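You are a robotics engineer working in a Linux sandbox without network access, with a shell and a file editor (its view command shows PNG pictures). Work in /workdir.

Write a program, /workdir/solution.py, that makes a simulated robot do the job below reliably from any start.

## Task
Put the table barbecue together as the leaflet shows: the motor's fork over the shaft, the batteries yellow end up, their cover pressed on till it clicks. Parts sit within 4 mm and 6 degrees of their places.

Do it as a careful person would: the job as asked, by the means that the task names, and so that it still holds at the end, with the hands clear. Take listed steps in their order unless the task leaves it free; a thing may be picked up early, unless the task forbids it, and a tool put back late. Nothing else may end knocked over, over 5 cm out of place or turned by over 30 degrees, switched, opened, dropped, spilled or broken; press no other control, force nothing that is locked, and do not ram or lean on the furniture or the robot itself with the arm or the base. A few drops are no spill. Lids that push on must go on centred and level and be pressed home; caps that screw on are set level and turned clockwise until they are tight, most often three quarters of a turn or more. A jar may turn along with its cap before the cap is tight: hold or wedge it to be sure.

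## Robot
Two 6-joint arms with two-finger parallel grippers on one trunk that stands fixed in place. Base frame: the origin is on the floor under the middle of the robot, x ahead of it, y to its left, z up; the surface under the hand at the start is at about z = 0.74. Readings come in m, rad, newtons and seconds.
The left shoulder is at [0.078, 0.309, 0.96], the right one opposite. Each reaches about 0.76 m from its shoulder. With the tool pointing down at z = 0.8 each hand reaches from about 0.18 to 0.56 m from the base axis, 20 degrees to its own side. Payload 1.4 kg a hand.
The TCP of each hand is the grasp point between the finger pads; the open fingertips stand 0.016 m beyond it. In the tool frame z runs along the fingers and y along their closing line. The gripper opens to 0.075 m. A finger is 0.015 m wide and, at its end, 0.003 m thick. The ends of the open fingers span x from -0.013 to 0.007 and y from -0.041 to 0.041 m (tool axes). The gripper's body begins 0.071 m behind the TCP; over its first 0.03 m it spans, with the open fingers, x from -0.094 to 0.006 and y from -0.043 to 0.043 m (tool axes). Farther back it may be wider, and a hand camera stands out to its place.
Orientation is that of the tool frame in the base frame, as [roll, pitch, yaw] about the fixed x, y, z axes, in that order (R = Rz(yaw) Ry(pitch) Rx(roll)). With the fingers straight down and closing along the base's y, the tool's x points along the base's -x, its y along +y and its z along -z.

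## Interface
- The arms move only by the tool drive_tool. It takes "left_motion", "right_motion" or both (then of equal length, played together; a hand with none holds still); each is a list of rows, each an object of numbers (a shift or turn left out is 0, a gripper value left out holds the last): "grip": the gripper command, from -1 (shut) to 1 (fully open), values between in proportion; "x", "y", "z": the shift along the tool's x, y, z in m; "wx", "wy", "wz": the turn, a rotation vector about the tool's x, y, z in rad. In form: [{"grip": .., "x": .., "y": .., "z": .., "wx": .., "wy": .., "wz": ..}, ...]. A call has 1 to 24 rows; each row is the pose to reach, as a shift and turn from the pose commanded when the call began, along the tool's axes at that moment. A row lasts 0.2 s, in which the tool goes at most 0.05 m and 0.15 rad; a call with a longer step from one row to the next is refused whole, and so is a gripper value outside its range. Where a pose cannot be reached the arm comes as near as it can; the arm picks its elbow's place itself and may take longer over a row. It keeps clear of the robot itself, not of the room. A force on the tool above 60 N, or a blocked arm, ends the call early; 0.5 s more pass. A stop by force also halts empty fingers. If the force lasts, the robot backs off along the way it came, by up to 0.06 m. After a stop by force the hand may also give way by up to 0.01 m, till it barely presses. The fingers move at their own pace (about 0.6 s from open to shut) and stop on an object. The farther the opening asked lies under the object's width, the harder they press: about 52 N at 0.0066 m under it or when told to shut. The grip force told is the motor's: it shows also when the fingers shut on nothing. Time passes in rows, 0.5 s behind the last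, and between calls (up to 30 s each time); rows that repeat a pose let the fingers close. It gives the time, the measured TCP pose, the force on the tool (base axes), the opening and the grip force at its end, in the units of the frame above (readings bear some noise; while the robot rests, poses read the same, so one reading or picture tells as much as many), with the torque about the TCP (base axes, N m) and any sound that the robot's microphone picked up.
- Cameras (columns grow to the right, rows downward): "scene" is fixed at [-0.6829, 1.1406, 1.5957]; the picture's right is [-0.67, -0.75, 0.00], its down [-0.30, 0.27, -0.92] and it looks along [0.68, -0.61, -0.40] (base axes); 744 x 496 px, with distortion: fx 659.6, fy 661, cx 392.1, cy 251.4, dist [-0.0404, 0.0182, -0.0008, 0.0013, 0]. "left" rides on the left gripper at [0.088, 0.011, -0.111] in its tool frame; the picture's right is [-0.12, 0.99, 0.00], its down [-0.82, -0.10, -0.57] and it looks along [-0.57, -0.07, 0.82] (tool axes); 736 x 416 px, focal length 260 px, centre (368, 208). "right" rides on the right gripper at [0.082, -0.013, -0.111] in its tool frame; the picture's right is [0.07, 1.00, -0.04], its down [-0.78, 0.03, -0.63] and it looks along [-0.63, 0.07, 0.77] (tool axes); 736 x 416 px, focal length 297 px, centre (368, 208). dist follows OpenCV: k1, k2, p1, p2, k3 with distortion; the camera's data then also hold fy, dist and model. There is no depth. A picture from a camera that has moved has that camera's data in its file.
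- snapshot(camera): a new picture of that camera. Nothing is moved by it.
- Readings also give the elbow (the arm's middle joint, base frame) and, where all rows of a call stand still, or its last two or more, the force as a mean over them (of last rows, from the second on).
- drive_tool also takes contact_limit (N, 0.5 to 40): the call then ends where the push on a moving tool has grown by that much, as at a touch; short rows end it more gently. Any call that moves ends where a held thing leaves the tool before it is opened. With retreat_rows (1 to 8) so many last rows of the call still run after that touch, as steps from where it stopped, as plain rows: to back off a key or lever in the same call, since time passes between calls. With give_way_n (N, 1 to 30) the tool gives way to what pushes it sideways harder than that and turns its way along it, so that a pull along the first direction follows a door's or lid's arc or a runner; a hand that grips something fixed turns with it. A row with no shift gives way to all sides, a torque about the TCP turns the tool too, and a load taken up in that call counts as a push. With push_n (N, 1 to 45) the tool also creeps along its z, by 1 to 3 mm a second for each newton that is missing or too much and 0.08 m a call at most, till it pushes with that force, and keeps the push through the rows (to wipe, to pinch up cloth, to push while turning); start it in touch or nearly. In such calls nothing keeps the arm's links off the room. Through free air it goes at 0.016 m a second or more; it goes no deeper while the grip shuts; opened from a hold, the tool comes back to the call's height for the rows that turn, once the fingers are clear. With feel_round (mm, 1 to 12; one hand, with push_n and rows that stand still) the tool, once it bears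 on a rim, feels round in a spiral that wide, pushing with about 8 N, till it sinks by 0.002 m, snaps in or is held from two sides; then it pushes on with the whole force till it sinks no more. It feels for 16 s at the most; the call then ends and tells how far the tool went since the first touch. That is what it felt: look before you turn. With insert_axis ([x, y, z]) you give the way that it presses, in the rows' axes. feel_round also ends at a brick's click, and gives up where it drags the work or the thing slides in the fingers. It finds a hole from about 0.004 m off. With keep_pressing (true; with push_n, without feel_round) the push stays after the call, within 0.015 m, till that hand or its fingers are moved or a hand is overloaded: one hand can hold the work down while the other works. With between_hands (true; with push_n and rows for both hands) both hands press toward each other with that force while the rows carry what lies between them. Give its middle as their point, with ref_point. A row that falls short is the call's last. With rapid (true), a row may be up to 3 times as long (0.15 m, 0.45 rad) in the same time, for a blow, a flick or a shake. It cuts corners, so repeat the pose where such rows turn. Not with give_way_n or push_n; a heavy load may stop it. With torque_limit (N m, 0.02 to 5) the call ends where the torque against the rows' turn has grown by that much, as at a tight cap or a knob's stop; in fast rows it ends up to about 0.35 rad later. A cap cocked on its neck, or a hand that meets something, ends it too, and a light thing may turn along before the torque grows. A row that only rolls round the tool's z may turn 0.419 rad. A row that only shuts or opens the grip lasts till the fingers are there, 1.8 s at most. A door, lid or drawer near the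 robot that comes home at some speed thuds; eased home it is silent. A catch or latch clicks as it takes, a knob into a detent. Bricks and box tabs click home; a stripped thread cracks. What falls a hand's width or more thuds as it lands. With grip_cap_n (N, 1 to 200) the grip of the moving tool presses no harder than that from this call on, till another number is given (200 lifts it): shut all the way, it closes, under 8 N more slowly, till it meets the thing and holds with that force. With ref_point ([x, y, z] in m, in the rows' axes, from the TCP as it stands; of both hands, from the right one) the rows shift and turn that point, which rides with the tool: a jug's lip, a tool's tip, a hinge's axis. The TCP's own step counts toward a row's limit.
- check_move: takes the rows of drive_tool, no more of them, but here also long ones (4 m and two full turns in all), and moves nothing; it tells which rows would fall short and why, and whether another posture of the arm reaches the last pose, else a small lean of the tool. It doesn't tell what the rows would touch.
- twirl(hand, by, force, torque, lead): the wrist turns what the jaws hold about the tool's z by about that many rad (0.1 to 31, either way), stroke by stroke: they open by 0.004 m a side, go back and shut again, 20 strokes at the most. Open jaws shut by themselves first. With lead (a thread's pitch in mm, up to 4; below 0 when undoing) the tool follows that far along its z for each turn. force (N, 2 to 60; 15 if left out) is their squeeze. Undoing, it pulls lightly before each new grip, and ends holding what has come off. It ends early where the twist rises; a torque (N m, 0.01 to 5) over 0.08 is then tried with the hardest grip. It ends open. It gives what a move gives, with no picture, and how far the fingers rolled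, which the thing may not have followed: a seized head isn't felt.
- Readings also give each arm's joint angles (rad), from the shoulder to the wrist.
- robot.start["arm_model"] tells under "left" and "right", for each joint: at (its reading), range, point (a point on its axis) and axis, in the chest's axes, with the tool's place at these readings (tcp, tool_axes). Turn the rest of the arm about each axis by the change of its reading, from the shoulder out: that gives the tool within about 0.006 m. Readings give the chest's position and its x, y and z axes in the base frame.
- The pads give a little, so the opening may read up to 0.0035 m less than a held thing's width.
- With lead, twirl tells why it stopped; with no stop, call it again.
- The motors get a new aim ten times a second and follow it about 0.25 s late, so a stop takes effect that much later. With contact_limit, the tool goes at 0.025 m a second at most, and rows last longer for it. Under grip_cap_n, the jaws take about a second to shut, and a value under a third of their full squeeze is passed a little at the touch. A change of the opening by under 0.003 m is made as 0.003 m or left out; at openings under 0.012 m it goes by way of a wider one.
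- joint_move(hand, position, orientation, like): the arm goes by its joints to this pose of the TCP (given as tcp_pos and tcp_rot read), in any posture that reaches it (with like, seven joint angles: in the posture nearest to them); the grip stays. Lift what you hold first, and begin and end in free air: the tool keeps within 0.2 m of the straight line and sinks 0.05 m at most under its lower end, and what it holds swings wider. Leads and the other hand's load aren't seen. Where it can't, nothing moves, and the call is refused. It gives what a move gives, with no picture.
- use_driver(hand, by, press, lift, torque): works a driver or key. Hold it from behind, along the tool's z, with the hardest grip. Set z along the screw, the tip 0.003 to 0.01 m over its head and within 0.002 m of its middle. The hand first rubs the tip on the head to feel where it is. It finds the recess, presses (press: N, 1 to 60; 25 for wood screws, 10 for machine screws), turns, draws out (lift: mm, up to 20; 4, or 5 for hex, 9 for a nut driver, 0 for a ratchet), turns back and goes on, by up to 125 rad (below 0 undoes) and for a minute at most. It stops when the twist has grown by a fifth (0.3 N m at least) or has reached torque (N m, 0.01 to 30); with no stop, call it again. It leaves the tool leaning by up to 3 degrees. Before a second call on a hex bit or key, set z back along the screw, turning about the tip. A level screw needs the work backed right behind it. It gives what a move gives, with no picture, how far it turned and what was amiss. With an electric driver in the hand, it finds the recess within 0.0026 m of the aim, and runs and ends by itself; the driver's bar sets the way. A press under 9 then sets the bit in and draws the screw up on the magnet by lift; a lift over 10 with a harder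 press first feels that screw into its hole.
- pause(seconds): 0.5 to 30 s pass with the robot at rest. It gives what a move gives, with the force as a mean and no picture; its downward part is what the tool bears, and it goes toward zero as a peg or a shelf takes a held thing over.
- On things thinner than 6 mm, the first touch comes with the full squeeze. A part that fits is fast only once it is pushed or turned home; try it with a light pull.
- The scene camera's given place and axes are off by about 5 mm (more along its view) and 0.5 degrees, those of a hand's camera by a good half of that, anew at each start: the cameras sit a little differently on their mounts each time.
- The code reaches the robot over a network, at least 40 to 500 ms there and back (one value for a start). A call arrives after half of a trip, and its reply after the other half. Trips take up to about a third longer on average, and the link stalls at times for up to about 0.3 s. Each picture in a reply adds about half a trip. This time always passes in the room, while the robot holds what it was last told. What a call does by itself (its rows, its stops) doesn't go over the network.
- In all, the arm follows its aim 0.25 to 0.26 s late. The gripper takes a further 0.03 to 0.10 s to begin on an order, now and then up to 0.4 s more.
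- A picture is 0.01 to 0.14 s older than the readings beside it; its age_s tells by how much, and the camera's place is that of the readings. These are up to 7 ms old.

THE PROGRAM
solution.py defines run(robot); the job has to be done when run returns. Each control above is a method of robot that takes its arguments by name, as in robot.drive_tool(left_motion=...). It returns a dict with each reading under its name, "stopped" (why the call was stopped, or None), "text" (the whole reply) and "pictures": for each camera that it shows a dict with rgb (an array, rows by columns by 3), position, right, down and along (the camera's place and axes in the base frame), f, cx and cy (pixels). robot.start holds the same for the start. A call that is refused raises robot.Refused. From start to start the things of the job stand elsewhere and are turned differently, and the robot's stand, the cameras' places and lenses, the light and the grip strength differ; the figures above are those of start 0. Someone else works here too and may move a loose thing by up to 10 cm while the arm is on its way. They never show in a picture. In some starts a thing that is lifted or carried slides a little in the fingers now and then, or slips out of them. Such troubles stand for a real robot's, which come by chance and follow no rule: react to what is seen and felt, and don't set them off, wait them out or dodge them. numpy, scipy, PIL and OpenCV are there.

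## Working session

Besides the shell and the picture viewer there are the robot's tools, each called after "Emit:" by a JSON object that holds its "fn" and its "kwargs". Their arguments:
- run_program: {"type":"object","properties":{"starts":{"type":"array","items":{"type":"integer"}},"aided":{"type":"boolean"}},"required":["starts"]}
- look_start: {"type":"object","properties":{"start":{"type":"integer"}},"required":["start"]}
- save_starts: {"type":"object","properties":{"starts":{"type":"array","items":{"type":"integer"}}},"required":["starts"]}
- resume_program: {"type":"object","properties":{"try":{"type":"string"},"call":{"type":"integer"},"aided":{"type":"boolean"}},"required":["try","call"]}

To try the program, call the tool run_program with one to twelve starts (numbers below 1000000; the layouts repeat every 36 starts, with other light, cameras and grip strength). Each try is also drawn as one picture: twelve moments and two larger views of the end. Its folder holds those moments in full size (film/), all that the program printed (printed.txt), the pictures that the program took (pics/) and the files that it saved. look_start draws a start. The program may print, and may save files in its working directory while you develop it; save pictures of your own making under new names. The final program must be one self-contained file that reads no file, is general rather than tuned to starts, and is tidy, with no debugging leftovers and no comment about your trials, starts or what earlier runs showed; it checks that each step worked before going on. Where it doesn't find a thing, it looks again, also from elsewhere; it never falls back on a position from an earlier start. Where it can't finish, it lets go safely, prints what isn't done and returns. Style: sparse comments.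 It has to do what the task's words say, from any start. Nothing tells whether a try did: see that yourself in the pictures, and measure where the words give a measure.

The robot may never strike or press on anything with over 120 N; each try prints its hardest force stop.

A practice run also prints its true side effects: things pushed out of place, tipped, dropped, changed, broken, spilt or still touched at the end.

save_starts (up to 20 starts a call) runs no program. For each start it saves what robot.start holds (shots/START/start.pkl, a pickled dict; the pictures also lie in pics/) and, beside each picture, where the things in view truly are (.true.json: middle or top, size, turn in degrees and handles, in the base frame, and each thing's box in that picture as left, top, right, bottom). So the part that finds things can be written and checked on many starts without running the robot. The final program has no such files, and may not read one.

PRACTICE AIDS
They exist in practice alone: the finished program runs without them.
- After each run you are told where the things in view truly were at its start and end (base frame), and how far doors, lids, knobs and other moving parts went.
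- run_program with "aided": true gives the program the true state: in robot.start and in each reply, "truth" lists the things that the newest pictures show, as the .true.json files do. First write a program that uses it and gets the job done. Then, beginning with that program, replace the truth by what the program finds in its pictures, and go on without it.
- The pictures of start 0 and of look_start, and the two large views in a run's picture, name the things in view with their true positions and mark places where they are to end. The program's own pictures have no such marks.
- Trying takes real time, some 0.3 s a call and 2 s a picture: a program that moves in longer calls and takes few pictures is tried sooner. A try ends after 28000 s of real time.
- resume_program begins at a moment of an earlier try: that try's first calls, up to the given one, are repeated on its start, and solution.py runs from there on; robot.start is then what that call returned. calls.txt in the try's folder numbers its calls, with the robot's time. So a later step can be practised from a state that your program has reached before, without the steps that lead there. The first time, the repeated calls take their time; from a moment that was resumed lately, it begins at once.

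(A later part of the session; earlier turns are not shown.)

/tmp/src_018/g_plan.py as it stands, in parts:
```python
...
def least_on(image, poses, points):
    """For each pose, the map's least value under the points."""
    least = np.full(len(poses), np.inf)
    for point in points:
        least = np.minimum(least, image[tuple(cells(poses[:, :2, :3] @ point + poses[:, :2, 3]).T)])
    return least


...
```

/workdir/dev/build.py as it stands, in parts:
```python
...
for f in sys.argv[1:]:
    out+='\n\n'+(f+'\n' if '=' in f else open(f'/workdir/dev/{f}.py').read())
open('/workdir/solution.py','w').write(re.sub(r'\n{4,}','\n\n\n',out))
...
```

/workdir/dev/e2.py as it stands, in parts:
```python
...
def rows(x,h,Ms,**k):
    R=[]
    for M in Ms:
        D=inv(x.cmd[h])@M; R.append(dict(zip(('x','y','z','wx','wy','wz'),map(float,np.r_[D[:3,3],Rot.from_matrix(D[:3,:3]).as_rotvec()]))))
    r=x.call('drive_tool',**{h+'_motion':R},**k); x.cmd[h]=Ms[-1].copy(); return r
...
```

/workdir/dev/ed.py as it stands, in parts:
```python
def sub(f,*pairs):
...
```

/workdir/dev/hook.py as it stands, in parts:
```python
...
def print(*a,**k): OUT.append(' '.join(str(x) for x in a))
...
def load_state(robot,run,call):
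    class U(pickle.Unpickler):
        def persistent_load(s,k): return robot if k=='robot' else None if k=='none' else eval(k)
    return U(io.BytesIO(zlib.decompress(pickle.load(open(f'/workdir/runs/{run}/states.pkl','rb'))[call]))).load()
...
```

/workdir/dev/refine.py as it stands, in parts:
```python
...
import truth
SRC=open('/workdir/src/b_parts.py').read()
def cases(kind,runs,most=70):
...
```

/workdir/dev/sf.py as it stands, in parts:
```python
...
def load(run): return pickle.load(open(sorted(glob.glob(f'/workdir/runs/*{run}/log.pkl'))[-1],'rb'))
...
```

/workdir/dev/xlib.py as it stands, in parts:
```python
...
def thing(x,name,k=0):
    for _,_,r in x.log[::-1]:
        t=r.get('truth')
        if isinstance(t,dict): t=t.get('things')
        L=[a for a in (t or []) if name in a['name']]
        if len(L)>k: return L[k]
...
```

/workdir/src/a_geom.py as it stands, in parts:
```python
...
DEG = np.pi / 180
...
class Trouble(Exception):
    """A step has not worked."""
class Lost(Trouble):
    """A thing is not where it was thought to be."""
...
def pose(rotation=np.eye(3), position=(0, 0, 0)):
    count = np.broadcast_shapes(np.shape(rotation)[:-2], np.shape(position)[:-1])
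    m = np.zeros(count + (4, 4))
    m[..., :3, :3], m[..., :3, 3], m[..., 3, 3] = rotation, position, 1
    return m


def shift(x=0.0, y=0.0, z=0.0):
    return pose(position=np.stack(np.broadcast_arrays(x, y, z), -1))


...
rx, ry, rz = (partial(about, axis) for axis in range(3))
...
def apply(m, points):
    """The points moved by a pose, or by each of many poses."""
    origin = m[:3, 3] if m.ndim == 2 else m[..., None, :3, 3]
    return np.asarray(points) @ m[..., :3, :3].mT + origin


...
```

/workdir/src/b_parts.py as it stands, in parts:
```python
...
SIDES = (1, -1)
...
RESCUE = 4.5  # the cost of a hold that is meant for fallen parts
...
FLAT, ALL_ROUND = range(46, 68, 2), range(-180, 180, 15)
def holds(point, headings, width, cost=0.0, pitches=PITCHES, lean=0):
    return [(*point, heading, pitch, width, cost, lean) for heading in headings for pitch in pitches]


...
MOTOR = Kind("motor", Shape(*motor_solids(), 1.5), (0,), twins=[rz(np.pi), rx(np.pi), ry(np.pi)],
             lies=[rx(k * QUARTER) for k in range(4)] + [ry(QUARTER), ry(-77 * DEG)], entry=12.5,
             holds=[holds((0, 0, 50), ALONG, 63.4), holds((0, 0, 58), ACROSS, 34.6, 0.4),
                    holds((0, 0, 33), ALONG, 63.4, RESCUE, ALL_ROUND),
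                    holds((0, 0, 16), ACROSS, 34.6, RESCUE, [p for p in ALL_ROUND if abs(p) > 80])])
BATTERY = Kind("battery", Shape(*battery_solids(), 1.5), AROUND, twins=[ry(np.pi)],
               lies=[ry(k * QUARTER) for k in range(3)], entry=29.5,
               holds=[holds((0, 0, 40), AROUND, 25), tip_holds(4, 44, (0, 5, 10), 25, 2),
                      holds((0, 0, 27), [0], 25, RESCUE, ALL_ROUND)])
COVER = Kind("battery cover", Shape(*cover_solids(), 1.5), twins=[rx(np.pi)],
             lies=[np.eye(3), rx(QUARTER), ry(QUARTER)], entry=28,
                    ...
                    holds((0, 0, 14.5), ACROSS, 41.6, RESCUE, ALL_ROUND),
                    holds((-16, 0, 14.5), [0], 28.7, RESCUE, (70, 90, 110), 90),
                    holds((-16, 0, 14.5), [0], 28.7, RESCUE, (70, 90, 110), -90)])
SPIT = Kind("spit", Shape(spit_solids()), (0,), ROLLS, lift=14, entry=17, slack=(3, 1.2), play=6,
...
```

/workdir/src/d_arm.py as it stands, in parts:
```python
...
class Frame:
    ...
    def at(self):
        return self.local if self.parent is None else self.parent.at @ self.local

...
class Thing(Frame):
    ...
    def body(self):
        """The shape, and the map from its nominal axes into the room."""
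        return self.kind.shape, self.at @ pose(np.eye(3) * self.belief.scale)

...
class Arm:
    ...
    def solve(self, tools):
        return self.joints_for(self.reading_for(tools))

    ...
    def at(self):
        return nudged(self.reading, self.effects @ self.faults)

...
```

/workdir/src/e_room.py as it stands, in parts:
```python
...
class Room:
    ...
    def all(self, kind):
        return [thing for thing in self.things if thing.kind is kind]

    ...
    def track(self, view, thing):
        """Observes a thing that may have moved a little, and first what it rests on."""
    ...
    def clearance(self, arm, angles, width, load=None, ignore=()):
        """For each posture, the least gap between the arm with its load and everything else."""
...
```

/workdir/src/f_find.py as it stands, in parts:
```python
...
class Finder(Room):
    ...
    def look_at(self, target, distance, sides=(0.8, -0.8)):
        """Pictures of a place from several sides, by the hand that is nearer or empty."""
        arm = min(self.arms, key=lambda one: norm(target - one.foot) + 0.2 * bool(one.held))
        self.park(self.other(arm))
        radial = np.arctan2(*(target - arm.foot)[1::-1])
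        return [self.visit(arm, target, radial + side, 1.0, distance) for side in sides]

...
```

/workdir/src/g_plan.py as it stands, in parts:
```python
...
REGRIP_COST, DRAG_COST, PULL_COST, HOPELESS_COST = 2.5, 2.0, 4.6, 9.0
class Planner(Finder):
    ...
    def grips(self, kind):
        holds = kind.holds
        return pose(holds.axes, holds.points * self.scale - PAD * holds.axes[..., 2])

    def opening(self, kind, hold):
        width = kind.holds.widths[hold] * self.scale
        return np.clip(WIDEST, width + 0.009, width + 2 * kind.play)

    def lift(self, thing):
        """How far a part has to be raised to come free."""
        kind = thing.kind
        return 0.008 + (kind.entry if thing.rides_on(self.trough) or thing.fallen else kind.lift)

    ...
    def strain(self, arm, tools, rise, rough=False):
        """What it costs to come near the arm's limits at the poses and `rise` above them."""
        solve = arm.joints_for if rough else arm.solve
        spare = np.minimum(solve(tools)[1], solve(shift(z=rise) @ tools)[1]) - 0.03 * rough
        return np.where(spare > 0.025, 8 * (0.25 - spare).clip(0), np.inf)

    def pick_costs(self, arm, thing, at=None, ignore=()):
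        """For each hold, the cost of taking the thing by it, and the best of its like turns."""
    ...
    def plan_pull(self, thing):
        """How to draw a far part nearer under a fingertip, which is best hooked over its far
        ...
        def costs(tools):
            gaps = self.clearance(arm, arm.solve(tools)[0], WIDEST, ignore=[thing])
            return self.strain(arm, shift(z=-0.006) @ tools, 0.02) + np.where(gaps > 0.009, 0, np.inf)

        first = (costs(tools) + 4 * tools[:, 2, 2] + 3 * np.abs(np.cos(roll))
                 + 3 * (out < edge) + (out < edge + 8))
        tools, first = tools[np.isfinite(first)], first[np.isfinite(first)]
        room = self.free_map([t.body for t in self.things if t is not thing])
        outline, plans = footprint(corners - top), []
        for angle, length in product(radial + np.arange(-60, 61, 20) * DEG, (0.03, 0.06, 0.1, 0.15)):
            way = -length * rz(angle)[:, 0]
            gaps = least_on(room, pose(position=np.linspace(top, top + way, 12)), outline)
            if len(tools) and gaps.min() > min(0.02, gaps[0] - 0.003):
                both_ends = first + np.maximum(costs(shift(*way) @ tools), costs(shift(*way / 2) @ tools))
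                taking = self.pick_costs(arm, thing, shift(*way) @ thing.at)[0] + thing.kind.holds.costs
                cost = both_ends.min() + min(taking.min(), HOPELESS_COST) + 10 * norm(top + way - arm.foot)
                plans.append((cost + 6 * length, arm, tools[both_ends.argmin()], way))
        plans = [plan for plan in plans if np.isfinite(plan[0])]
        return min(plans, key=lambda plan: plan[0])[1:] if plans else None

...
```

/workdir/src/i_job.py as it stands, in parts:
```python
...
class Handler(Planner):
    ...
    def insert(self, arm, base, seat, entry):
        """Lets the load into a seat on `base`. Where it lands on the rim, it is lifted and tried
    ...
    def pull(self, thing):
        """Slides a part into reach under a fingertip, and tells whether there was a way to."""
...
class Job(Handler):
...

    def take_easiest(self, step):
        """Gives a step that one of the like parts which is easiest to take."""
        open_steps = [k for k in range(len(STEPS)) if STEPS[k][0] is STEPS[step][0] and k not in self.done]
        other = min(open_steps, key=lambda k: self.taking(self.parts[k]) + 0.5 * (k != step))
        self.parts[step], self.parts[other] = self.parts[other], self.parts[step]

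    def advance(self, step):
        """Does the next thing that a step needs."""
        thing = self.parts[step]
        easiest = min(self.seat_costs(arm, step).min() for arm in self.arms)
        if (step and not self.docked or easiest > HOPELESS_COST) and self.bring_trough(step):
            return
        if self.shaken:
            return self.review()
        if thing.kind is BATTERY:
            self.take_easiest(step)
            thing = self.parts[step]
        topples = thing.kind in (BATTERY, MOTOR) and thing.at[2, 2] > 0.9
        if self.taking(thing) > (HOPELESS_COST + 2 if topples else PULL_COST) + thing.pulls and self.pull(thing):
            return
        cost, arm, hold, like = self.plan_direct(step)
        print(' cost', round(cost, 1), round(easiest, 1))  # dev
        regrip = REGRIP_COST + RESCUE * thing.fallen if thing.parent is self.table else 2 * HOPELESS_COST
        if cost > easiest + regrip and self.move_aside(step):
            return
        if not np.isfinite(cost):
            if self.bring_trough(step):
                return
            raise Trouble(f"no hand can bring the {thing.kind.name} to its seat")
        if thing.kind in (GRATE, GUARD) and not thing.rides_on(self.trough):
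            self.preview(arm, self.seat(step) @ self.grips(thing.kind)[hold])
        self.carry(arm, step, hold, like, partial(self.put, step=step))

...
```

```bash
cd /workdir && cat > /tmp/e1.py <<'EOF'
import sys; sys.path.insert(0,'/workdir/dev')
from ed import sub
sub('src/g_plan.py',
("        for angle, length in product(radial + np.arange(-60, 61, 20) * DEG, (0.03, 0.06, 0.1, 0.15)):","        return min(plans, key=lambda plan: plan[0])[1:] if plans else None"),
'''        for angle in radial + np.arange(-60, 61, 20) * DEG if len(tools) else ():
            ways, worst = np.outer(np.arange(11) * -0.015, rz(angle)[:, 0]), 0
            gaps = least_on(room, pose(position=top + ways), outline)
            for way, gap in zip(ways[1:], gaps[1:]):
                worst = np.maximum(worst, first + costs(shift(*way) @ tools))
                if gap < min(0.02, gaps[0] - 0.003) or np.isinf(worst).all():
                    break
                if norm(way) > 0.02:
                    taking = self.pick_costs(arm, thing, shift(*way) @ thing.at)[0] + thing.kind.holds.costs
                    cost = worst.min() + min(taking.min(), HOPELESS_COST) + 10 * norm(top + way - arm.foot)
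                    plans.append((cost + 6 * norm(way), arm, tools[worst.argmin()], way))
''')
sub('src/b_parts.py',
"""                      holds((0, 0, 27), [0], 25, RESCUE, ALL_ROUND)])""",
"""                      holds((0, 0, 27), [0], 25, RESCUE, ALL_ROUND)]
               + [holds((0, -3 * s, 23.3), [0], 46.5, RESCUE + 1, [0], 90 * s) for s in SIDES])""",
"""                    holds((-16, 0, 14.5), [0], 28.7, RESCUE, (70, 90, 110), 90),
                    holds((-16, 0, 14.5), [0], 28.7, RESCUE, (70, 90, 110), -90)])""",
"""                    holds((0, 0, 14.5), [0], 70.5, RESCUE + 1, ALL_ROUND)]
             + [holds((-14, 0, 14.5), [0], 28.7, RESCUE, range(30, 151, 15), 90 * s) for s in SIDES])""")
sub('src/i_job.py',
"""        topples = thing.kind in (BATTERY, MOTOR) and thing.at[2, 2] > 0.9
        if self.taking(thing) > (HOPELESS_COST + 2 if topples else PULL_COST) + thing.pulls and self.pull(thing):
""",
"""        unsteady = thing.kind in (BATTERY, MOTOR) or thing.at[2, 2] < 0.9
        if self.taking(thing) > (HOPELESS_COST + 2 if unsteady else PULL_COST) + thing.pulls and self.pull(thing):
""",
"""                return
            raise Trouble(f"no hand can bring""",
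"""                return
            self.look_again(thing)
            raise Trouble(f"no hand can bring""",
"""    def take_easiest(self, step):""",
'''    def look_again(self, thing):
        """Looks whether a thing and its neighbours are still where they were."""
        views = self.look_at(thing.at[:3, 3], 0.26)
        for other in self.things:
            if other.parent is self.table and norm(other.at[:3, 3] - thing.at[:3, 3]) < 0.15:
                seen = [self.track(view, other) for view in views]
                if False in seen and not any(seen):
                    raise Lost(other)

    def take_easiest(self, step):''')
EOF
python /tmp/e1.py && python dev/build.py hook r0 && ls runs | grep 027 && for r in 9 21 34; do python - <<EOF
import pickle
print($r,list(pickle.load(open('/workdir/runs/027_start$r/states.pkl','rb')).keys()))
EOF
tail -n 3 runs/027_start$r/printed.txt; done; grep -n "def load_state" -A22 dev/hook.py
```

```text
2646 lines
027_start0
027_start12
027_start2
027_start21
027_start23
027_start28
027_start34
027_start9
9 [44, 69, 95, 119, 144, 168, 192, 204]
res#44 h69 d13 z37 t10/9 e7 c0;spi#69 h87 d6 z25 t9/0 e7 c0;sha#95 h76 d8 z22 t15/0 e4 c0;mot#119 h39 d19 z33 t0/1 e6 c0;bat#144 h33 d47 z13 t90/88 e7 c7;cov#168 h24 d24 z21 t90/89 e7 cinf;gua#192 h60 d8 z14 t0/0 e6 c0 926s
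21 [45, 100, 125, 149, 174, 186]
res#45 h79 d5 z33 t10/7 e5 c0;spi#100 h85 d6 z22 t9/0 e5 c0;sha#125 h67 d7 z19 t15/0 e4 c0;mot#149 h70 d6 z30 t0/0 e5 c0;bat#174 h83 d46 z10 t90/90 e5 cinf 959s
34 [44, 69, 94, 118, 143, 167, 191, 203]
res#44 h41 d3 z32 t10/10 e5 c0;spi#69 h78 d4 z21 t9/0 e4 c0;sha#94 h41 d5 z19 t15/1 e5 c0;mot#118 h13 d5 z30 t0/0 e4 c0;bat#143 h77 d40 z9 t90/90 e6 cinf;cov#167 h66 d57 z11 t0/1 e6 c1;gua#191 h55 d7 z9 t0/0 e7 c0 933s
56:def load_state(robot,run,call):
57-    class U(pickle.Unpickler):
58-        def persistent_load(s,k): return robot if k=='robot' else None if k=='none' else eval(k)
59-    return U(io.BytesIO(zlib.decompress(pickle.load(open(f'/workdir/runs/{run}/states.pkl','rb'))[call]))).load()
60-def dumping(cls,name):
61-    f=getattr(cls,name)
62-    def g(s,*a,**k):
63-        if isinstance(s.robot,Tap): dump_state(s)
64-        return f(s,*a,**k)
65-    setattr(cls,name,g)
66-dumping(Job,'act')
67-def tru(*names):
68-    r=[r for _,_,r in LOG if r.get('truth')]
69-    return ' | '.join(f"{x['name'].split()[-1]} {x['centre']} {x['yaw']:.0f} t{x.get('tilt')}" for x in (r[-1]['truth'] if r else []) if x['name'].split()[-1] in names)
70-def truths():
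71-    T={}
72-    for _,_,r in LOG:
73-        t=r.get('truth') or []
74-        if isinstance(t,dict): t=t['things']
75-        N={}
76-        for a in t: N.setdefault(a['name'].split()[-1],{})[tuple(a['centre'])]=a
77-        for n,v in N.items():
78-            if len(v)>=len(T.get(n,[])): T[n]=list(v.values())
```

```bash
cd /workdir && cat > /tmp/t1.py <<'EOF'
import sys,os,pickle,time
sys.path.insert(0,'/workdir'); import solution; from solution import *
P=builtins.print
for run,call,steps in (('027_start9',204,(5,7)),('027_start21',186,(5,)),('027_start34',203,(5,))):
    job=load_state(None,run,call)
    for step in steps:
        t=job.parts[step]; t.tried=[]
        c=[job.pick_costs(a,t)[0]+t.kind.holds.costs for a in job.arms]
        t0=time.time(); pl=job.plan_pull(t)
        P(run,t.kind.name,(apply(t.body[1],t.kind.shape.middle)*1000).round(),'z',t.at[:3,2].round(2),[(int(np.isfinite(x).sum()),round(float(x.min()),1),t.kind.holds.rows[x.argmin()].round().tolist()) for x in c if np.isfinite(x).any()], pl and pl[2].round(3), round(time.time()-t0))
EOF
python /tmp/t1.py
```

```text
027_start9 battery [ 476. -541.  760.] z [ 1.   -0.07  0.04] [(6, 5.5, [0.0, -3.0, 23.0, 0.0, 0.0, 46.0, 6.0, 90.0])] None 0
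027_start9 battery cover [ 626. -366.  767.] z [0.26 0.97 0.02] [(1, 7.0, [-14.0, 0.0, 14.0, 0.0, 120.0, 29.0, 4.0, 90.0])] [-0.1   0.01 -0.  ] 7
027_start21 battery [ 617. -279.  747.] z [-0.64  0.77 -0.  ] [] [-0.02 -0.04 -0.  ] 1
027_start34 battery [ 625. -362.  749.] z [-0.99  0.15  0.  ] [] [-0.1  -0.07 -0.  ] 2
```

```bash
cd /workdir && cat > /tmp/t2.py <<'EOF'
import sys,os,pickle,time
sys.path.insert(0,'/workdir'); import solution; from solution import *
P=builtins.print
for run,call,steps in (('027_start21',186,(5,)),('027_start34',203,(5,))):
    job=load_state(None,run,call)
    for step in steps:
        t=job.parts[step]; t.tried=[]; a=job.arms[1]; k=t.kind
        P(run,'level',job.level,[(x.kind.name,((x.at[:3,3]-apply(t.body[1],k.shape.middle))*1000).round().tolist()) for x in job.things if x is not t and norm(x.at[:3,3]-t.at[:3,3])<.16])
        tools=t.at@k.turns[:,None]@job.grips(k)
        s=job.strain(a,tools.reshape(-1,4,4),job.lift(t)).reshape(tools.shape[:2])
        I=np.argwhere(np.isfinite(s)); R=[]
        for i,h in I:
            g=job.clearance(a,a.solve(tools[i,h])[0],job.opening(k,h)); g2=job.clearance(a,a.solve(tools[i,h])[0],job.opening(k,h),ignore=[x for x in job.things if x is not t])
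            R.append((round(g2*1000,1),round(g*1000,1),i,k.holds.rows[h].round().tolist(),tools[i,h,:3,2].round(2).tolist(),round(tools[i,h,2,1],2)))
        for r in sorted(R)[::-1][:6]: P(*r)
EOF
python /tmp/t2.py; grep -n "PAD\b" src/a_geom.py src/d_arm.py | head; sed -n '/^def finger_sections/,/^class Arm/p' src/d_arm.py
```

```text
027_start21 level 0.7340627335055353 [('cog guard', [142.0, 37.0, -13.0]), ('battery cover', [28.0, 107.0, -13.0]), ('battery', [-49.0, 15.0, -13.0])]
8.6 -8.4 4 [0.0, -3.0, 23.0, 0.0, 0.0, 46.0, 6.0, 90.0] [0.38, 0.32, -0.87] -0.0
8.2 -14.2 3 [0.0, -3.0, 23.0, 0.0, 0.0, 46.0, 6.0, 90.0] [0.54, 0.45, -0.71] -0.0
6.1 -8.6 0 [0.0, 0.0, 27.0, 0.0, -45.0, 25.0, 4.0, 0.0] [0.46, -0.54, -0.71] -0.0
6.1 -9.9 0 [0.0, 0.0, 27.0, 0.0, -60.0, 25.0, 4.0, 0.0] [0.32, -0.38, -0.87] -0.0
2.5 -14.2 13 [-4.0, 0.0, 44.0, 0.0, 66.0, 25.0, 2.0, 0.0] [0.08, -0.46, -0.88] 0.26
2.4 -13.4 13 [-4.0, 0.0, 44.0, 0.0, 64.0, 25.0, 2.0, 0.0] [0.1, -0.49, -0.87] 0.26
027_start34 level 0.7361421723962703 [('battery', [-3.0, 133.0, -13.0])]
6.5 -4.6 0 [0.0, 0.0, 27.0, 0.0, -60.0, 25.0, 4.0, 0.0] [0.49, -0.07, -0.87] 0.0
6.5 -8.5 0 [0.0, 0.0, 27.0, 0.0, -45.0, 25.0, 4.0, 0.0] [0.7, -0.11, -0.71] 0.0
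-0.4 -8.8 1 [0.0, 0.0, 27.0, 0.0, -60.0, 25.0, 4.0, 0.0] [0.46, -0.3, -0.84] -0.26
-0.5 -0.5 23 [0.0, 0.0, 27.0, 0.0, -45.0, 25.0, 4.0, 0.0] [0.73, 0.07, -0.68] 0.26
-0.5 -0.5 23 [0.0, 0.0, 27.0, 0.0, -60.0, 25.0, 4.0, 0.0] [0.53, 0.15, -0.84] 0.26
-0.5 -10.4 1 [0.0, 0.0, 27.0, 0.0, -45.0, 25.0, 4.0, 0.0] [0.67, -0.29, -0.68] -0.26
src/d_arm.py:95:PAD = 0.0075  # from the TCP to the middle of the pads' ends
def finger_sections():
    """Rings of corners along a finger, with its pad at y = 0."""
    rings = []
    for z, thick in ((15, 2.6), (-14.5, 6.3), (-52.6, 19.4), (-66, 19.4)):
        near, far = 6.3 + 0.067 * (15 - z), -7.3 - 0.667 * (15 - z)
        rings.append([(near, 0, z), (near, thick, z), (far, thick, z), (far, 0, z)])
    return np.array(rings)


def gripper_shape(width):
    body = box(-94, 8, -56, 56, -100, -63).corners
    solids = [Solid(body[:4], body[4:], np.zeros((0, 2, 4)))]
    for side in SIDES:
        rings = (finger_sections() + [0, width / MM / 2, 0]) * [1, side, 1]
        tip = [(rings[0, 0], rings[0, 3]), (rings[0, 0], rings[0, 1])]
        for k, (a, b) in enumerate(zip(rings, rings[1:])):
            edges = ([(a[1], b[1]), (a[3], b[3])] + tip)[:4 - 2 * k]
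            solids.append(Solid(a, b, with_radius(np.reshape(edges, (-1, 2, 3)))))
    return Shape(solids, step=1.5)


def finger_balls():
    rings, balls = finger_sections()[::-1], []
    for z in (14, 8, 2, -5, -13, -22, -32, -43, -55):
        near, far, thick = (np.interp(z, rings[:, 0, 2], values)
                            for values in (rings[:, 0, 0], rings[:, 2, 0], rings[:, 1, 1]))
        count = round((near - far) / (thick + 3))
        balls += [(x, thick / 2, z, thick / 2)
                  for x in np.linspace(far + thick / 2, near - thick / 2, max(count, 3))]
    return np.array(balls + [(-68, 9, -58, 10), (-86, 9, -64, 10)]) * MM


FINGER_BALLS = finger_balls()
HAND_BALLS = MM * np.array(
    [(x, y, -79, 18) for x in (-8, -32, -56, -80) for y in (-30, 0, 30)]
    + [(-44, 0, z, 35) for z in (-115, -155, -195)] + [(-85, 0, -112, 22)]
    + [(x, 0, -121, 9) for x in (5, 28, 50, 72)])


def camera_pose(picture):
    u, _, v = np.linalg.svd(np.c_[picture["right"], picture["down"], picture["along"]])
    return pose(u @ v, picture["position"])


class Arm:
```

Emit:
{"fn": "run_program", "kwargs": {"starts": [21,23,24,28,29,30,31,32], "aided": true}}

```text
start 21: the program ran to its end; ended at 1218 s after 684 calls; force stops 0; side effects: none; picture: runs/028_start21/film.png
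truly, at the start (base frame, m): barbecue trough middle [0.489, -0.01, 0.812], turned -92.0 degrees; charcoal grate middle [0.284, 0.027, 0.759], turned -91.0 degrees; notched spit rest middle [0.408, -0.29, 0.768], turned 7.0 degrees; notched spit rest middle [0.402, -0.245, 0.768], turned 7.0 degrees; brass worm shaft middle [0.399, -0.374, 0.753], turned 176.0 degrees; red spit motor middle [0.305, -0.128, 0.764], turned -124.0 degrees; blue battery middle [0.652, -0.319, 0.755], turned -173.0 degrees; blue battery middle [0.573, -0.265, 0.755], turned -172.0 degrees; cogged spit middle [0.418, 0.474, 0.755], turned -97.0 degrees; cogged spit middle [0.412, 0.429, 0.755], turned -97.0 degrees; cogged spit middle [0.407, 0.383, 0.755], turned -97.0 degrees; cogged spit middle [0.402, 0.338, 0.755], turned -97.0 degrees; cogged spit middle [0.396, 0.292, 0.755], turned -97.0 degrees; cogged spit middle [0.391, 0.248, 0.755], turned -97.0 degrees; red cog guard middle [0.766, -0.243, 0.744], turned 84.0 degrees; battery cover middle [0.651, -0.173, 0.746], turned 90.0 degrees
truly, at the end (base frame, m): barbecue trough middle [0.339, 0.03, 0.812], turned -172.0 degrees; charcoal grate middle [0.359, 0.056, 0.807], turned -172.0 degrees; notched spit rest middle [0.351, 0.13, 0.846], turned 8.0 degrees; notched spit rest middle [0.371, -0.017, 0.846], turned 8.0 degrees; brass worm shaft middle [0.372, -0.038, 0.841], turned -172.0 degrees; red spit motor middle [0.223, -0.059, 0.835], turned -172.0 degrees; cogged spit middle [0.451, 0.106, 0.863], turned -172.0 degrees; cogged spit middle [0.413, 0.102, 0.863], turned -173.0 degrees; cogged spit middle [0.375, 0.097, 0.863], turned -172.0 degrees; cogged spit middle [0.337, 0.09, 0.863], turned -173.0 degrees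; cogged spit middle [0.3, 0.086, 0.863], turned -172.0 degrees; cogged spit middle [0.261, 0.081, 0.863], turned -173.0 degrees; red cog guard middle [0.377, -0.055, 0.893], turned 8.0 degrees; battery cover middle [0.218, -0.06, 0.875], turned -172.0 degrees; shaft block middle [0.399, -0.375, 0.743], turned -94.0 degrees; spit rack middle [0.441, 0.357, 0.745], turned -97.0 degrees
grate:l5@30 x x slid6 c drag:l15/15>-173 grate:l13@0 c c c rest:r36@10 rest:r38@30 shaft:r79@0 c c c ? motor:r14@10 battery:r90@0 battery:r203@30 cover:r17@40 x press14! spit:l2@0 c ? spit:l2@0 c ? spit:l2@0 c ? spit:l2@0 ? spit:l2@0 ? spit:l3@10 c pullcog guard[ 0.1  1.4 -0.9 -1.5 -0.5 -1.9][-0.15 -0.01 -0.  ] guard:r104@30 The barbecue is put together. 1739s

start 23: the program ran to its end; ended at 941 s after 587 calls; force stops 0; side effects: none; picture: runs/028_start23/film.png
truly, at the start (base frame, m): barbecue trough middle [0.516, 0.016, 0.814], turned -92.0 degrees; charcoal grate middle [0.309, 0.068, 0.76], turned -84.0 degrees; notched spit rest middle [0.381, -0.252, 0.769], turned 7.0 degrees; notched spit rest middle [0.376, -0.213, 0.769], turned 7.0 degrees; brass worm shaft middle [0.369, -0.329, 0.754], turned -164.0 degrees; red spit motor middle [0.335, -0.126, 0.765], turned 18.0 degrees; blue battery middle [0.727, -0.186, 0.756], turned 145.0 degrees; blue battery middle [0.599, -0.393, 0.756], turned 88.0 degrees; cogged spit middle [0.281, 0.487, 0.756], turned -41.0 degrees; cogged spit middle [0.316, 0.457, 0.756], turned -41.0 degrees; cogged spit middle [0.351, 0.427, 0.756], turned -41.0 degrees; cogged spit middle [0.386, 0.397, 0.756], turned -41.0 degrees; cogged spit middle [0.422, 0.366, 0.756], turned -41.0 degrees; cogged spit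 middle [0.457, 0.336, 0.756], turned -41.0 degrees; red cog guard middle [0.386, -0.396, 0.745], turned 13.0 degrees; battery cover middle [0.415, -0.47, 0.747], turned -94.0 degrees
truly, at the end (base frame, m): barbecue trough middle [0.353, 0.052, 0.814], turned -164.0 degrees; charcoal grate middle [0.371, 0.081, 0.809], turned -164.0 degrees; notched spit rest middle [0.35, 0.154, 0.848], turned 16.0 degrees; notched spit rest middle [0.391, 0.008, 0.848], turned 16.0 degrees; brass worm shaft middle [0.396, -0.013, 0.844], turned -164.0 degrees; red spit motor middle [0.248, -0.054, 0.838], turned -164.0 degrees; cogged spit middle [0.453, 0.143, 0.866], turned -165.0 degrees; cogged spit middle [0.416, 0.132, 0.866], turned -165.0 degrees; cogged spit middle [0.378, 0.122, 0.866], turned -165.0 degrees; cogged spit middle [0.341, 0.111, 0.866], turned -165.0 degrees; cogged spit middle [0.304, 0.101, 0.866], turned -165.0 degrees; cogged spit middle [0.267, 0.091, 0.866], turned -165.0 degrees; red cog guard middle [0.403, -0.03, 0.897], turned 16.0 degrees; battery cover middle [0.243, -0.055, 0.879], turned 16.0 degrees; spit rack middle [0.393, 0.441, 0.746], turned -41.0 degrees; shaft block middle [0.369, -0.329, 0.744], turned -74.0 degrees
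grate:l5@30 drag:l11/11>-164 grate:l13@0 c c c rest:r36@10 x rest:r39@40 ? shaft:r79@0 motor:l13@0 battery:r104@30 battery:r207@56 cover:r13@0 press34! spit:l2@0 c spit:l2@0 c spit:l2@0 guard:r124@10 The barbecue is put together. 1495s

start 24: the program ran to its end; ended at 434 s after 183 calls; force stops 0; side effects: foukou rest0 is still touched; picture: runs/028_start24/film.png
truly, at the start (base frame, m): barbecue trough middle [0.443, 0.097, 0.819], turned -83.0 degrees; charcoal grate middle [0.23, 0.134, 0.763], turned -82.0 degrees; notched spit rest middle [0.325, -0.168, 0.772], turned 7.0 degrees; notched spit rest middle [0.32, -0.125, 0.772], turned 7.0 degrees; brass worm shaft middle [0.366, -0.238, 0.757], turned -173.0 degrees; red spit motor middle [0.29, -0.049, 0.768], turned 140.0 degrees; blue battery middle [0.509, -0.302, 0.759], turned -8.0 degrees; blue battery middle [0.671, 0.036, 0.759], turned 133.0 degrees; cogged spit middle [0.226, 0.55, 0.759], turned -78.0 degrees; cogged spit middle [0.235, 0.504, 0.759], turned -78.0 degrees; cogged spit middle [0.245, 0.457, 0.759], turned -78.0 degrees; cogged spit middle [0.254, 0.411, 0.759], turned -79.0 degrees; cogged spit middle [0.264, 0.363, 0.759], turned -78.0 degrees; cogged spit middle [0.273, 0.316, 0.759], turned -78.0 degrees; red cog guard middle [0.376, -0.416, 0.747], turned -89.0 degrees; battery cover middle [0.683, -0.081, 0.749], turned -49.0 degrees
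truly, at the end (base frame, m): barbecue trough middle [0.335, 0.138, 0.819], turned -167.0 degrees; charcoal grate middle [0.354, 0.166, 0.813], turned -167.0 degrees; notched spit rest middle [0.323, -0.168, 0.777], turned 7.0 degrees; notched spit rest middle [0.371, 0.091, 0.854], turned 13.0 degrees; brass worm shaft middle [0.366, -0.238, 0.757], turned -173.0 degrees; red spit motor middle [0.29, -0.049, 0.768], turned 140.0 degrees; blue battery middle [0.509, -0.302, 0.759], turned -8.0 degrees; blue battery middle [0.671, 0.036, 0.759], turned 133.0 degrees; cogged spit middle [0.226, 0.55, 0.759], turned -78.0 degrees; cogged spit middle [0.235, 0.504, 0.759], turned -78.0 degrees; cogged spit middle [0.245, 0.457, 0.759], turned -78.0 degrees; cogged spit middle [0.254, 0.411, 0.759], turned -79.0 degrees; cogged spit middle [0.264, 0.363, 0.759], turned -78.0 degrees; cogged spit middle [0.273, 0.316, 0.759], turned -78.0 degrees; red cog guard middle [0.376, -0.416, 0.747], turned -89.0 degrees; battery cover middle [0.683, -0.081, 0.749], turned -49.0 degrees
grate:l3@10 c drag:r17/17>-164 grate:l13@0 rest:l37@20 rest:l13@0 [left arm was stopped #184] back [left arm finds no free way #184] back [left arm finds no free way #184] Not done: spit rest, worm shaft, motor, battery, battery, battery cover, spit, spit, spit, spit, spit, spit, cog guard, the cover's click. 1129s

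start 28: the program ran to its end; ended at 1104 s after 629 calls; force stops 1, the hardest at 67 N; side effects: none; picture: runs/028_start28/film.png
truly, at the start (base frame, m): barbecue trough middle [0.566, -0.106, 0.835], turned -94.0 degrees; charcoal grate middle [0.371, -0.052, 0.779], turned -96.0 degrees; notched spit rest middle [0.392, -0.353, 0.788], turned -4.0 degrees; notched spit rest middle [0.395, -0.312, 0.788], turned -4.0 degrees; brass worm shaft middle [0.497, -0.42, 0.773], turned -174.0 degrees; red spit motor middle [0.312, -0.22, 0.784], turned -98.0 degrees; blue battery middle [0.351, -0.652, 0.775], turned -64.0 degrees; blue battery middle [0.386, -0.241, 0.775], turned -18.0 degrees; cogged spit middle [0.492, 0.408, 0.774], turned -100.0 degrees; cogged spit middle [0.484, 0.361, 0.774], turned -100.0 degrees; cogged spit middle [0.475, 0.313, 0.774], turned -100.0 degrees; cogged spit middle [0.467, 0.266, 0.774], turned -100.0 degrees; cogged spit middle [0.459, 0.218, 0.774], turned -100.0 degrees; cogged spit middle [0.451, 0.171, 0.774], turned -100.0 degrees; red cog guard middle [0.373, -0.499, 0.763], turned 6.0 degrees; battery cover middle [0.608, -0.335, 0.765], turned 47.0 degrees
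truly, at the end (base frame, m): barbecue trough middle [0.436, -0.052, 0.835], turned -111.0 degrees; charcoal grate middle [0.423, -0.02, 0.829], turned -111.0 degrees; notched spit rest middle [0.35, 0.008, 0.87], turned 70.0 degrees; notched spit rest middle [0.496, -0.046, 0.87], turned 69.0 degrees; brass worm shaft middle [0.516, -0.054, 0.865], turned -110.0 degrees; red spit motor middle [0.461, -0.204, 0.859], turned -111.0 degrees; cogged spit middle [0.422, 0.088, 0.888], turned -111.0 degrees; cogged spit middle [0.408, 0.051, 0.888], turned -111.0 degrees; cogged spit middle [0.394, 0.013, 0.888], turned -110.0 degrees; cogged spit middle [0.38, -0.025, 0.888], turned -110.0 degrees; cogged spit middle [0.367, -0.062, 0.888], turned -110.0 degrees; cogged spit middle [0.348, -0.098, 0.888], turned -111.0 degrees; red cog guard middle [0.534, -0.06, 0.92], turned 69.0 degrees; battery cover middle [0.459, -0.21, 0.901], turned 69.0 degrees; slotted block middle [0.404, -0.334, 0.762], turned -94.0 degrees; shaft block middle [0.497, -0.419, 0.762], turned -84.0 degrees
grate:r27@30 x c drag:r8/8>-112 grate:r15@20 c rest:r38@30 rest:r36@10 [right arm was stopped #194] rest:r57@0 [spit rest was not gripped well #205] rest:r38@30 shaft:r125@20 motor:r13@0 battery:r47@10 battery:r167@0 cover:r4@20 x x press34! spit:l5@30 c c c spit:l4@20 c spit:l4@20 spit:l3@10 guard:r93@30 The barbecue is put together. 1660s

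start 29: the program ran to its end; ended at 441 s after 173 calls; force stops 0; side effects: none; picture: runs/028_start29/film.png
truly, at the start (base frame, m): barbecue trough middle [0.593, -0.007, 0.829], turned -88.0 degrees; charcoal grate middle [0.378, 0.049, 0.776], turned -93.0 degrees; notched spit rest middle [0.433, -0.267, 0.785], turned 7.0 degrees; notched spit rest middle [0.428, -0.226, 0.785], turned 7.0 degrees; brass worm shaft middle [0.448, -0.354, 0.77], turned -179.0 degrees; red spit motor middle [0.371, -0.124, 0.781], turned 112.0 degrees; blue battery middle [0.61, -0.552, 0.772], turned -33.0 degrees; blue battery middle [0.802, -0.333, 0.772], turned -58.0 degrees; cogged spit middle [0.42, 0.468, 0.772], turned -58.0 degrees; cogged spit middle [0.442, 0.43, 0.772], turned -59.0 degrees; cogged spit middle [0.465, 0.391, 0.772], turned -59.0 degrees; cogged spit middle [0.489, 0.352, 0.772], turned -59.0 degrees; cogged spit middle [0.512, 0.313, 0.772], turned -59.0 degrees; cogged spit middle [0.535, 0.275, 0.772], turned -59.0 degrees; red cog guard middle [0.549, -0.471, 0.761], turned -174.0 degrees; battery cover middle [0.593, -0.239, 0.763], turned -178.0 degrees
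truly, at the end (base frame, m): barbecue trough middle [0.593, -0.007, 0.829], turned -88.0 degrees; charcoal grate middle [0.572, 0.017, 0.823], turned -88.0 degrees; notched spit rest middle [0.433, -0.267, 0.785], turned 7.0 degrees; notched spit rest middle [0.428, -0.226, 0.785], turned 7.0 degrees; brass worm shaft middle [0.448, -0.354, 0.77], turned -179.0 degrees; blue battery middle [0.61, -0.552, 0.772], turned -33.0 degrees; blue battery middle [0.802, -0.333, 0.772], turned -58.0 degrees; cogged spit middle [0.42, 0.468, 0.772], turned -58.0 degrees; cogged spit middle [0.442, 0.43, 0.772], turned -59.0 degrees; cogged spit middle [0.465, 0.391, 0.772], turned -59.0 degrees; cogged spit middle [0.489, 0.352, 0.772], turned -59.0 degrees; cogged spit middle [0.512, 0.313, 0.772], turned -59.0 degrees; cogged spit middle [0.535, 0.275, 0.772], turned -59.0 degrees; red cog guard middle [0.549, -0.471, 0.761], turned -174.0 degrees; battery cover middle [0.593, -0.239, 0.763], turned -178.0 degrees; shaft block middle [0.448, -0.355, 0.76], turned -89.0 degrees
grate:l28@40 c ? ? grate:l29@47 [grate LOST #92] grate:l10@60 [grate LOST #101] grate:l28@40 [grate LOST #109] grate:l32@60 [grate LOST #117] grate:l10@60 [grate LOST #125] grate:r21@60 [grate LOST #133] grate:l28@40 [grate LOST #141] grate:l32@60 [grate LOST #149] grate:l10@60 [grate LOST #157] grate:r21@60 [grate LOST #165] grate:l28@40 [grate LOST #173] Not done: grate, spit rest, spit rest, worm shaft, motor, battery, battery, battery cover, spit, spit, spit, spit, spit, spit, cog guard, the cover's click. 848s

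start 30: the program ran to its end; ended at 989 s after 456 calls; force stops 0; side effects: none; picture: runs/028_start30/film.png
truly, at the start (base frame, m): barbecue trough middle [0.507, 0.018, 0.81], turned 9.0 degrees; charcoal grate middle [0.235, 0.0, 0.757], turned -100.0 degrees; notched spit rest middle [0.381, -0.34, 0.766], turned 3.0 degrees; notched spit rest middle [0.379, -0.299, 0.766], turned 3.0 degrees; brass worm shaft middle [0.317, -0.412, 0.752], turned 175.0 degrees; red spit motor middle [0.271, -0.182, 0.762], turned 162.0 degrees; blue battery middle [0.295, -0.569, 0.754], turned -147.0 degrees; blue battery middle [0.45, -0.479, 0.754], turned -67.0 degrees; cogged spit middle [0.286, 0.426, 0.753], turned -80.0 degrees; cogged spit middle [0.294, 0.381, 0.753], turned -80.0 degrees; cogged spit middle [0.302, 0.336, 0.753], turned -80.0 degrees; cogged spit middle [0.309, 0.291, 0.753], turned -80.0 degrees; cogged spit middle [0.317, 0.246, 0.753], turned -80.0 degrees; cogged spit middle [0.324, 0.202, 0.753], turned -80.0 degrees; red cog guard middle [0.697, -0.48, 0.742], turned 63.0 degrees; battery cover middle [0.65, -0.216, 0.744], turned -28.0 degrees
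truly, at the end (base frame, m): barbecue trough middle [0.519, 0.007, 0.81], turned 9.0 degrees; charcoal grate middle [0.51, -0.02, 0.836], turned -171.0 degrees; notched spit rest middle [0.381, -0.34, 0.766], turned 3.0 degrees; notched spit rest middle [0.379, -0.299, 0.766], turned 3.0 degrees; brass worm shaft middle [0.317, -0.412, 0.752], turned 175.0 degrees; red spit motor middle [0.271, -0.182, 0.762], turned 162.0 degrees; blue battery middle [0.295, -0.569, 0.754], turned -147.0 degrees; blue battery middle [0.45, -0.479, 0.754], turned -67.0 degrees; cogged spit middle [0.286, 0.426, 0.753], turned -80.0 degrees; cogged spit middle [0.294, 0.381, 0.753], turned -80.0 degrees; cogged spit middle [0.302, 0.336, 0.753], turned -80.0 degrees; cogged spit middle [0.309, 0.291, 0.753], turned -80.0 degrees; cogged spit middle [0.317, 0.246, 0.753], turned -80.0 degrees; cogged spit middle [0.324, 0.202, 0.753], turned -80.0 degrees; red cog guard middle [0.697, -0.48, 0.742], turned 63.0 degrees; battery cover middle [0.65, -0.216, 0.744], turned -28.0 degrees
grate:r5@30 slid1 x x slid12 x x slid3 x x [trough LOST #139] found[1 0 0 0 0 0] [trough LOST #150] found[ 0 -1  0  0  0  0] [trough LOST #160] found[0 0 0 0 0 0] [trough LOST #170] found[0 0 0 0 0 0] slid9 x x slid12 c slid4 c slid12 c slid4 ? ? [grate LOST #261] found[-1  1  6 -1  1  0] grate:r5@30 [grate LOST #308] found[ 0  2 -2  1  1  0] grate:l39@40 [grate LOST #356] found[169  19  27  -5  34  -2] pullgrate[-0.4  1.  -0.6 -1.2 -0.5 -1.4][-0.14  0.07 -0.  ] [grate LOST #373] found[-62 -22  18   8 -45   7] grate:r5@30 [grate was not gripped well #426] grate:l38@30 [grate was not gripped well #439] grate:r28@40 [grate has moved #448] grate:r5@30 [grate has moved #456] Not done: grate, spit rest, spit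 rest, worm shaft, motor, battery, battery, battery cover, spit, spit, spit, spit, spit, spit, cog guard, the cover's click. 1329s

start 31: the program ran to its end; ended at 1171 s after 643 calls; force stops 0; side effects: none; picture: runs/028_start31/film.png
truly, at the start (base frame, m): barbecue trough middle [0.612, -0.161, 0.826], turned 11.0 degrees; charcoal grate middle [0.348, -0.11, 0.774], turned -95.0 degrees; notched spit rest middle [0.356, -0.403, 0.783], turned -4.0 degrees; notched spit rest middle [0.359, -0.363, 0.783], turned -4.0 degrees; brass worm shaft middle [0.377, -0.469, 0.769], turned 178.0 degrees; red spit motor middle [0.326, -0.276, 0.779], turned -67.0 degrees; blue battery middle [0.72, -0.52, 0.771], turned -86.0 degrees; blue battery middle [0.394, -0.659, 0.771], turned 37.0 degrees; cogged spit middle [0.433, 0.337, 0.77], turned -90.0 degrees; cogged spit middle [0.433, 0.293, 0.77], turned -90.0 degrees; cogged spit middle [0.433, 0.248, 0.77], turned -90.0 degrees; cogged spit middle [0.433, 0.203, 0.77], turned -90.0 degrees; cogged spit middle [0.433, 0.16, 0.77], turned -90.0 degrees; cogged spit middle [0.434, 0.115, 0.77], turned -90.0 degrees; red cog guard middle [0.379, -0.535, 0.759], turned 6.0 degrees; battery cover middle [0.63, -0.443, 0.761], turned 136.0 degrees
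truly, at the end (base frame, m): barbecue trough middle [0.421, -0.109, 0.826], turned -104.0 degrees; charcoal grate middle [0.406, -0.079, 0.821], turned 76.0 degrees; notched spit rest middle [0.476, -0.097, 0.859], turned 76.0 degrees; notched spit rest middle [0.337, -0.062, 0.859], turned 76.0 degrees; brass worm shaft middle [0.496, -0.104, 0.855], turned -104.0 degrees; red spit motor middle [0.46, -0.247, 0.849], turned -104.0 degrees; cogged spit middle [0.395, 0.019, 0.876], turned -104.0 degrees; cogged spit middle [0.386, -0.016, 0.876], turned -104.0 degrees; cogged spit middle [0.378, -0.052, 0.876], turned -104.0 degrees; cogged spit middle [0.369, -0.088, 0.876], turned -104.0 degrees; cogged spit middle [0.357, -0.124, 0.876], turned -104.0 degrees; cogged spit middle [0.345, -0.159, 0.876], turned -104.0 degrees; red cog guard middle [0.513, -0.106, 0.905], turned 76.0 degrees; battery cover middle [0.459, -0.252, 0.888], turned 75.0 degrees; shaft block middle [0.377, -0.469, 0.759], turned -92.0 degrees; slotted block middle [0.358, -0.381, 0.759], turned -95.0 degrees
grate:r5@30 drag:r14/14>-106 grate:r14@10 rest:r37@20 rest:r35@0 shaft:r59@20 motor:r13@0 battery:r36@10 battery:r76@60 cover:r8@52 x x x x press14! spit:r5@30 c c c spit:l5@30 c c spit:l4@20 c c c spit:l4@20 spit:l3@10 [spit LOST #565] found[ 2  2 18 -1  0  0] spit:l25@10 slid9 guard:r103@20 The barbecue is put together. 1711s

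start 32: the program ran to its end; ended at 1085 s after 705 calls; force stops 0; side effects: none; picture: runs/028_start32/film.png
truly, at the start (base frame, m): barbecue trough middle [0.671, 0.022, 0.813], turned -9.0 degrees; charcoal grate middle [0.359, 0.114, 0.76], turned 161.0 degrees; notched spit rest middle [0.331, -0.244, 0.768], turned -10.0 degrees; notched spit rest middle [0.339, -0.203, 0.768], turned -10.0 degrees; brass worm shaft middle [0.298, -0.31, 0.754], turned 178.0 degrees; red spit motor middle [0.373, -0.117, 0.764], turned 70.0 degrees; blue battery middle [0.536, -0.15, 0.756], turned 28.0 degrees; blue battery middle [0.278, -0.46, 0.756], turned -1.0 degrees; cogged spit middle [0.514, 0.524, 0.755], turned -95.0 degrees; cogged spit middle [0.51, 0.478, 0.755], turned -95.0 degrees; cogged spit middle [0.506, 0.432, 0.755], turned -95.0 degrees; cogged spit middle [0.502, 0.386, 0.755], turned -95.0 degrees; cogged spit middle [0.499, 0.339, 0.755], turned -95.0 degrees; cogged spit middle [0.495, 0.294, 0.755], turned -95.0 degrees; red cog guard middle [0.387, -0.379, 0.744], turned 4.0 degrees; battery cover middle [0.622, -0.232, 0.746], turned 15.0 degrees
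truly, at the end (base frame, m): barbecue trough middle [0.382, 0.016, 0.813], turned -164.0 degrees; charcoal grate middle [0.399, 0.045, 0.808], turned 16.0 degrees; notched spit rest middle [0.419, -0.028, 0.847], turned 16.0 degrees; notched spit rest middle [0.379, 0.116, 0.847], turned 16.0 degrees; brass worm shaft middle [0.427, -0.048, 0.843], turned -164.0 degrees; red spit motor middle [0.277, -0.09, 0.836], turned -164.0 degrees; cogged spit middle [0.483, 0.106, 0.865], turned -164.0 degrees; cogged spit middle [0.445, 0.096, 0.865], turned -164.0 degrees; cogged spit middle [0.407, 0.085, 0.865], turned -164.0 degrees; cogged spit middle [0.371, 0.076, 0.865], turned -165.0 degrees; cogged spit middle [0.334, 0.064, 0.865], turned -164.0 degrees; cogged spit middle [0.296, 0.053, 0.865], turned -164.0 degrees; red cog guard middle [0.431, -0.065, 0.895], turned 16.0 degrees; battery cover middle [0.272, -0.092, 0.877], turned 17.0 degrees; shaft block middle [0.298, -0.311, 0.743], turned -92.0 degrees; spit rack middle [0.542, 0.406, 0.745], turned -95.0 degrees
grate:l8@52 x c grate:l9@56 [grate LOST #87] grate:l10@60 [grate LOST #95] grate:l9@56 [grate LOST #106] grate:l10@60 [grate LOST #114] grate:l9@56 [grate LOST #125] grate:l10@60 [grate LOST #133] grate:l8@52 c drag:l10/27>-171 drag:l17/17>-166 grate:l14@10 rest:r37@20 rest:r38@30 shaft:r80@10 motor:r34@-15 battery:r92@20 battery:r79@0 pullbattery cover[ 0.1  1.1 -0.6 -1.1 -0.3 -1.5][-0.12 -0.01 -0.  ] cover:r13@0 x press34! spit:l2@0 c spit:l2@0 spit:l3@10 c spit:l3@10 c spit:l3@10 spit:l4@20 guard:r114@20 The barbecue is put together. 1679s
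```

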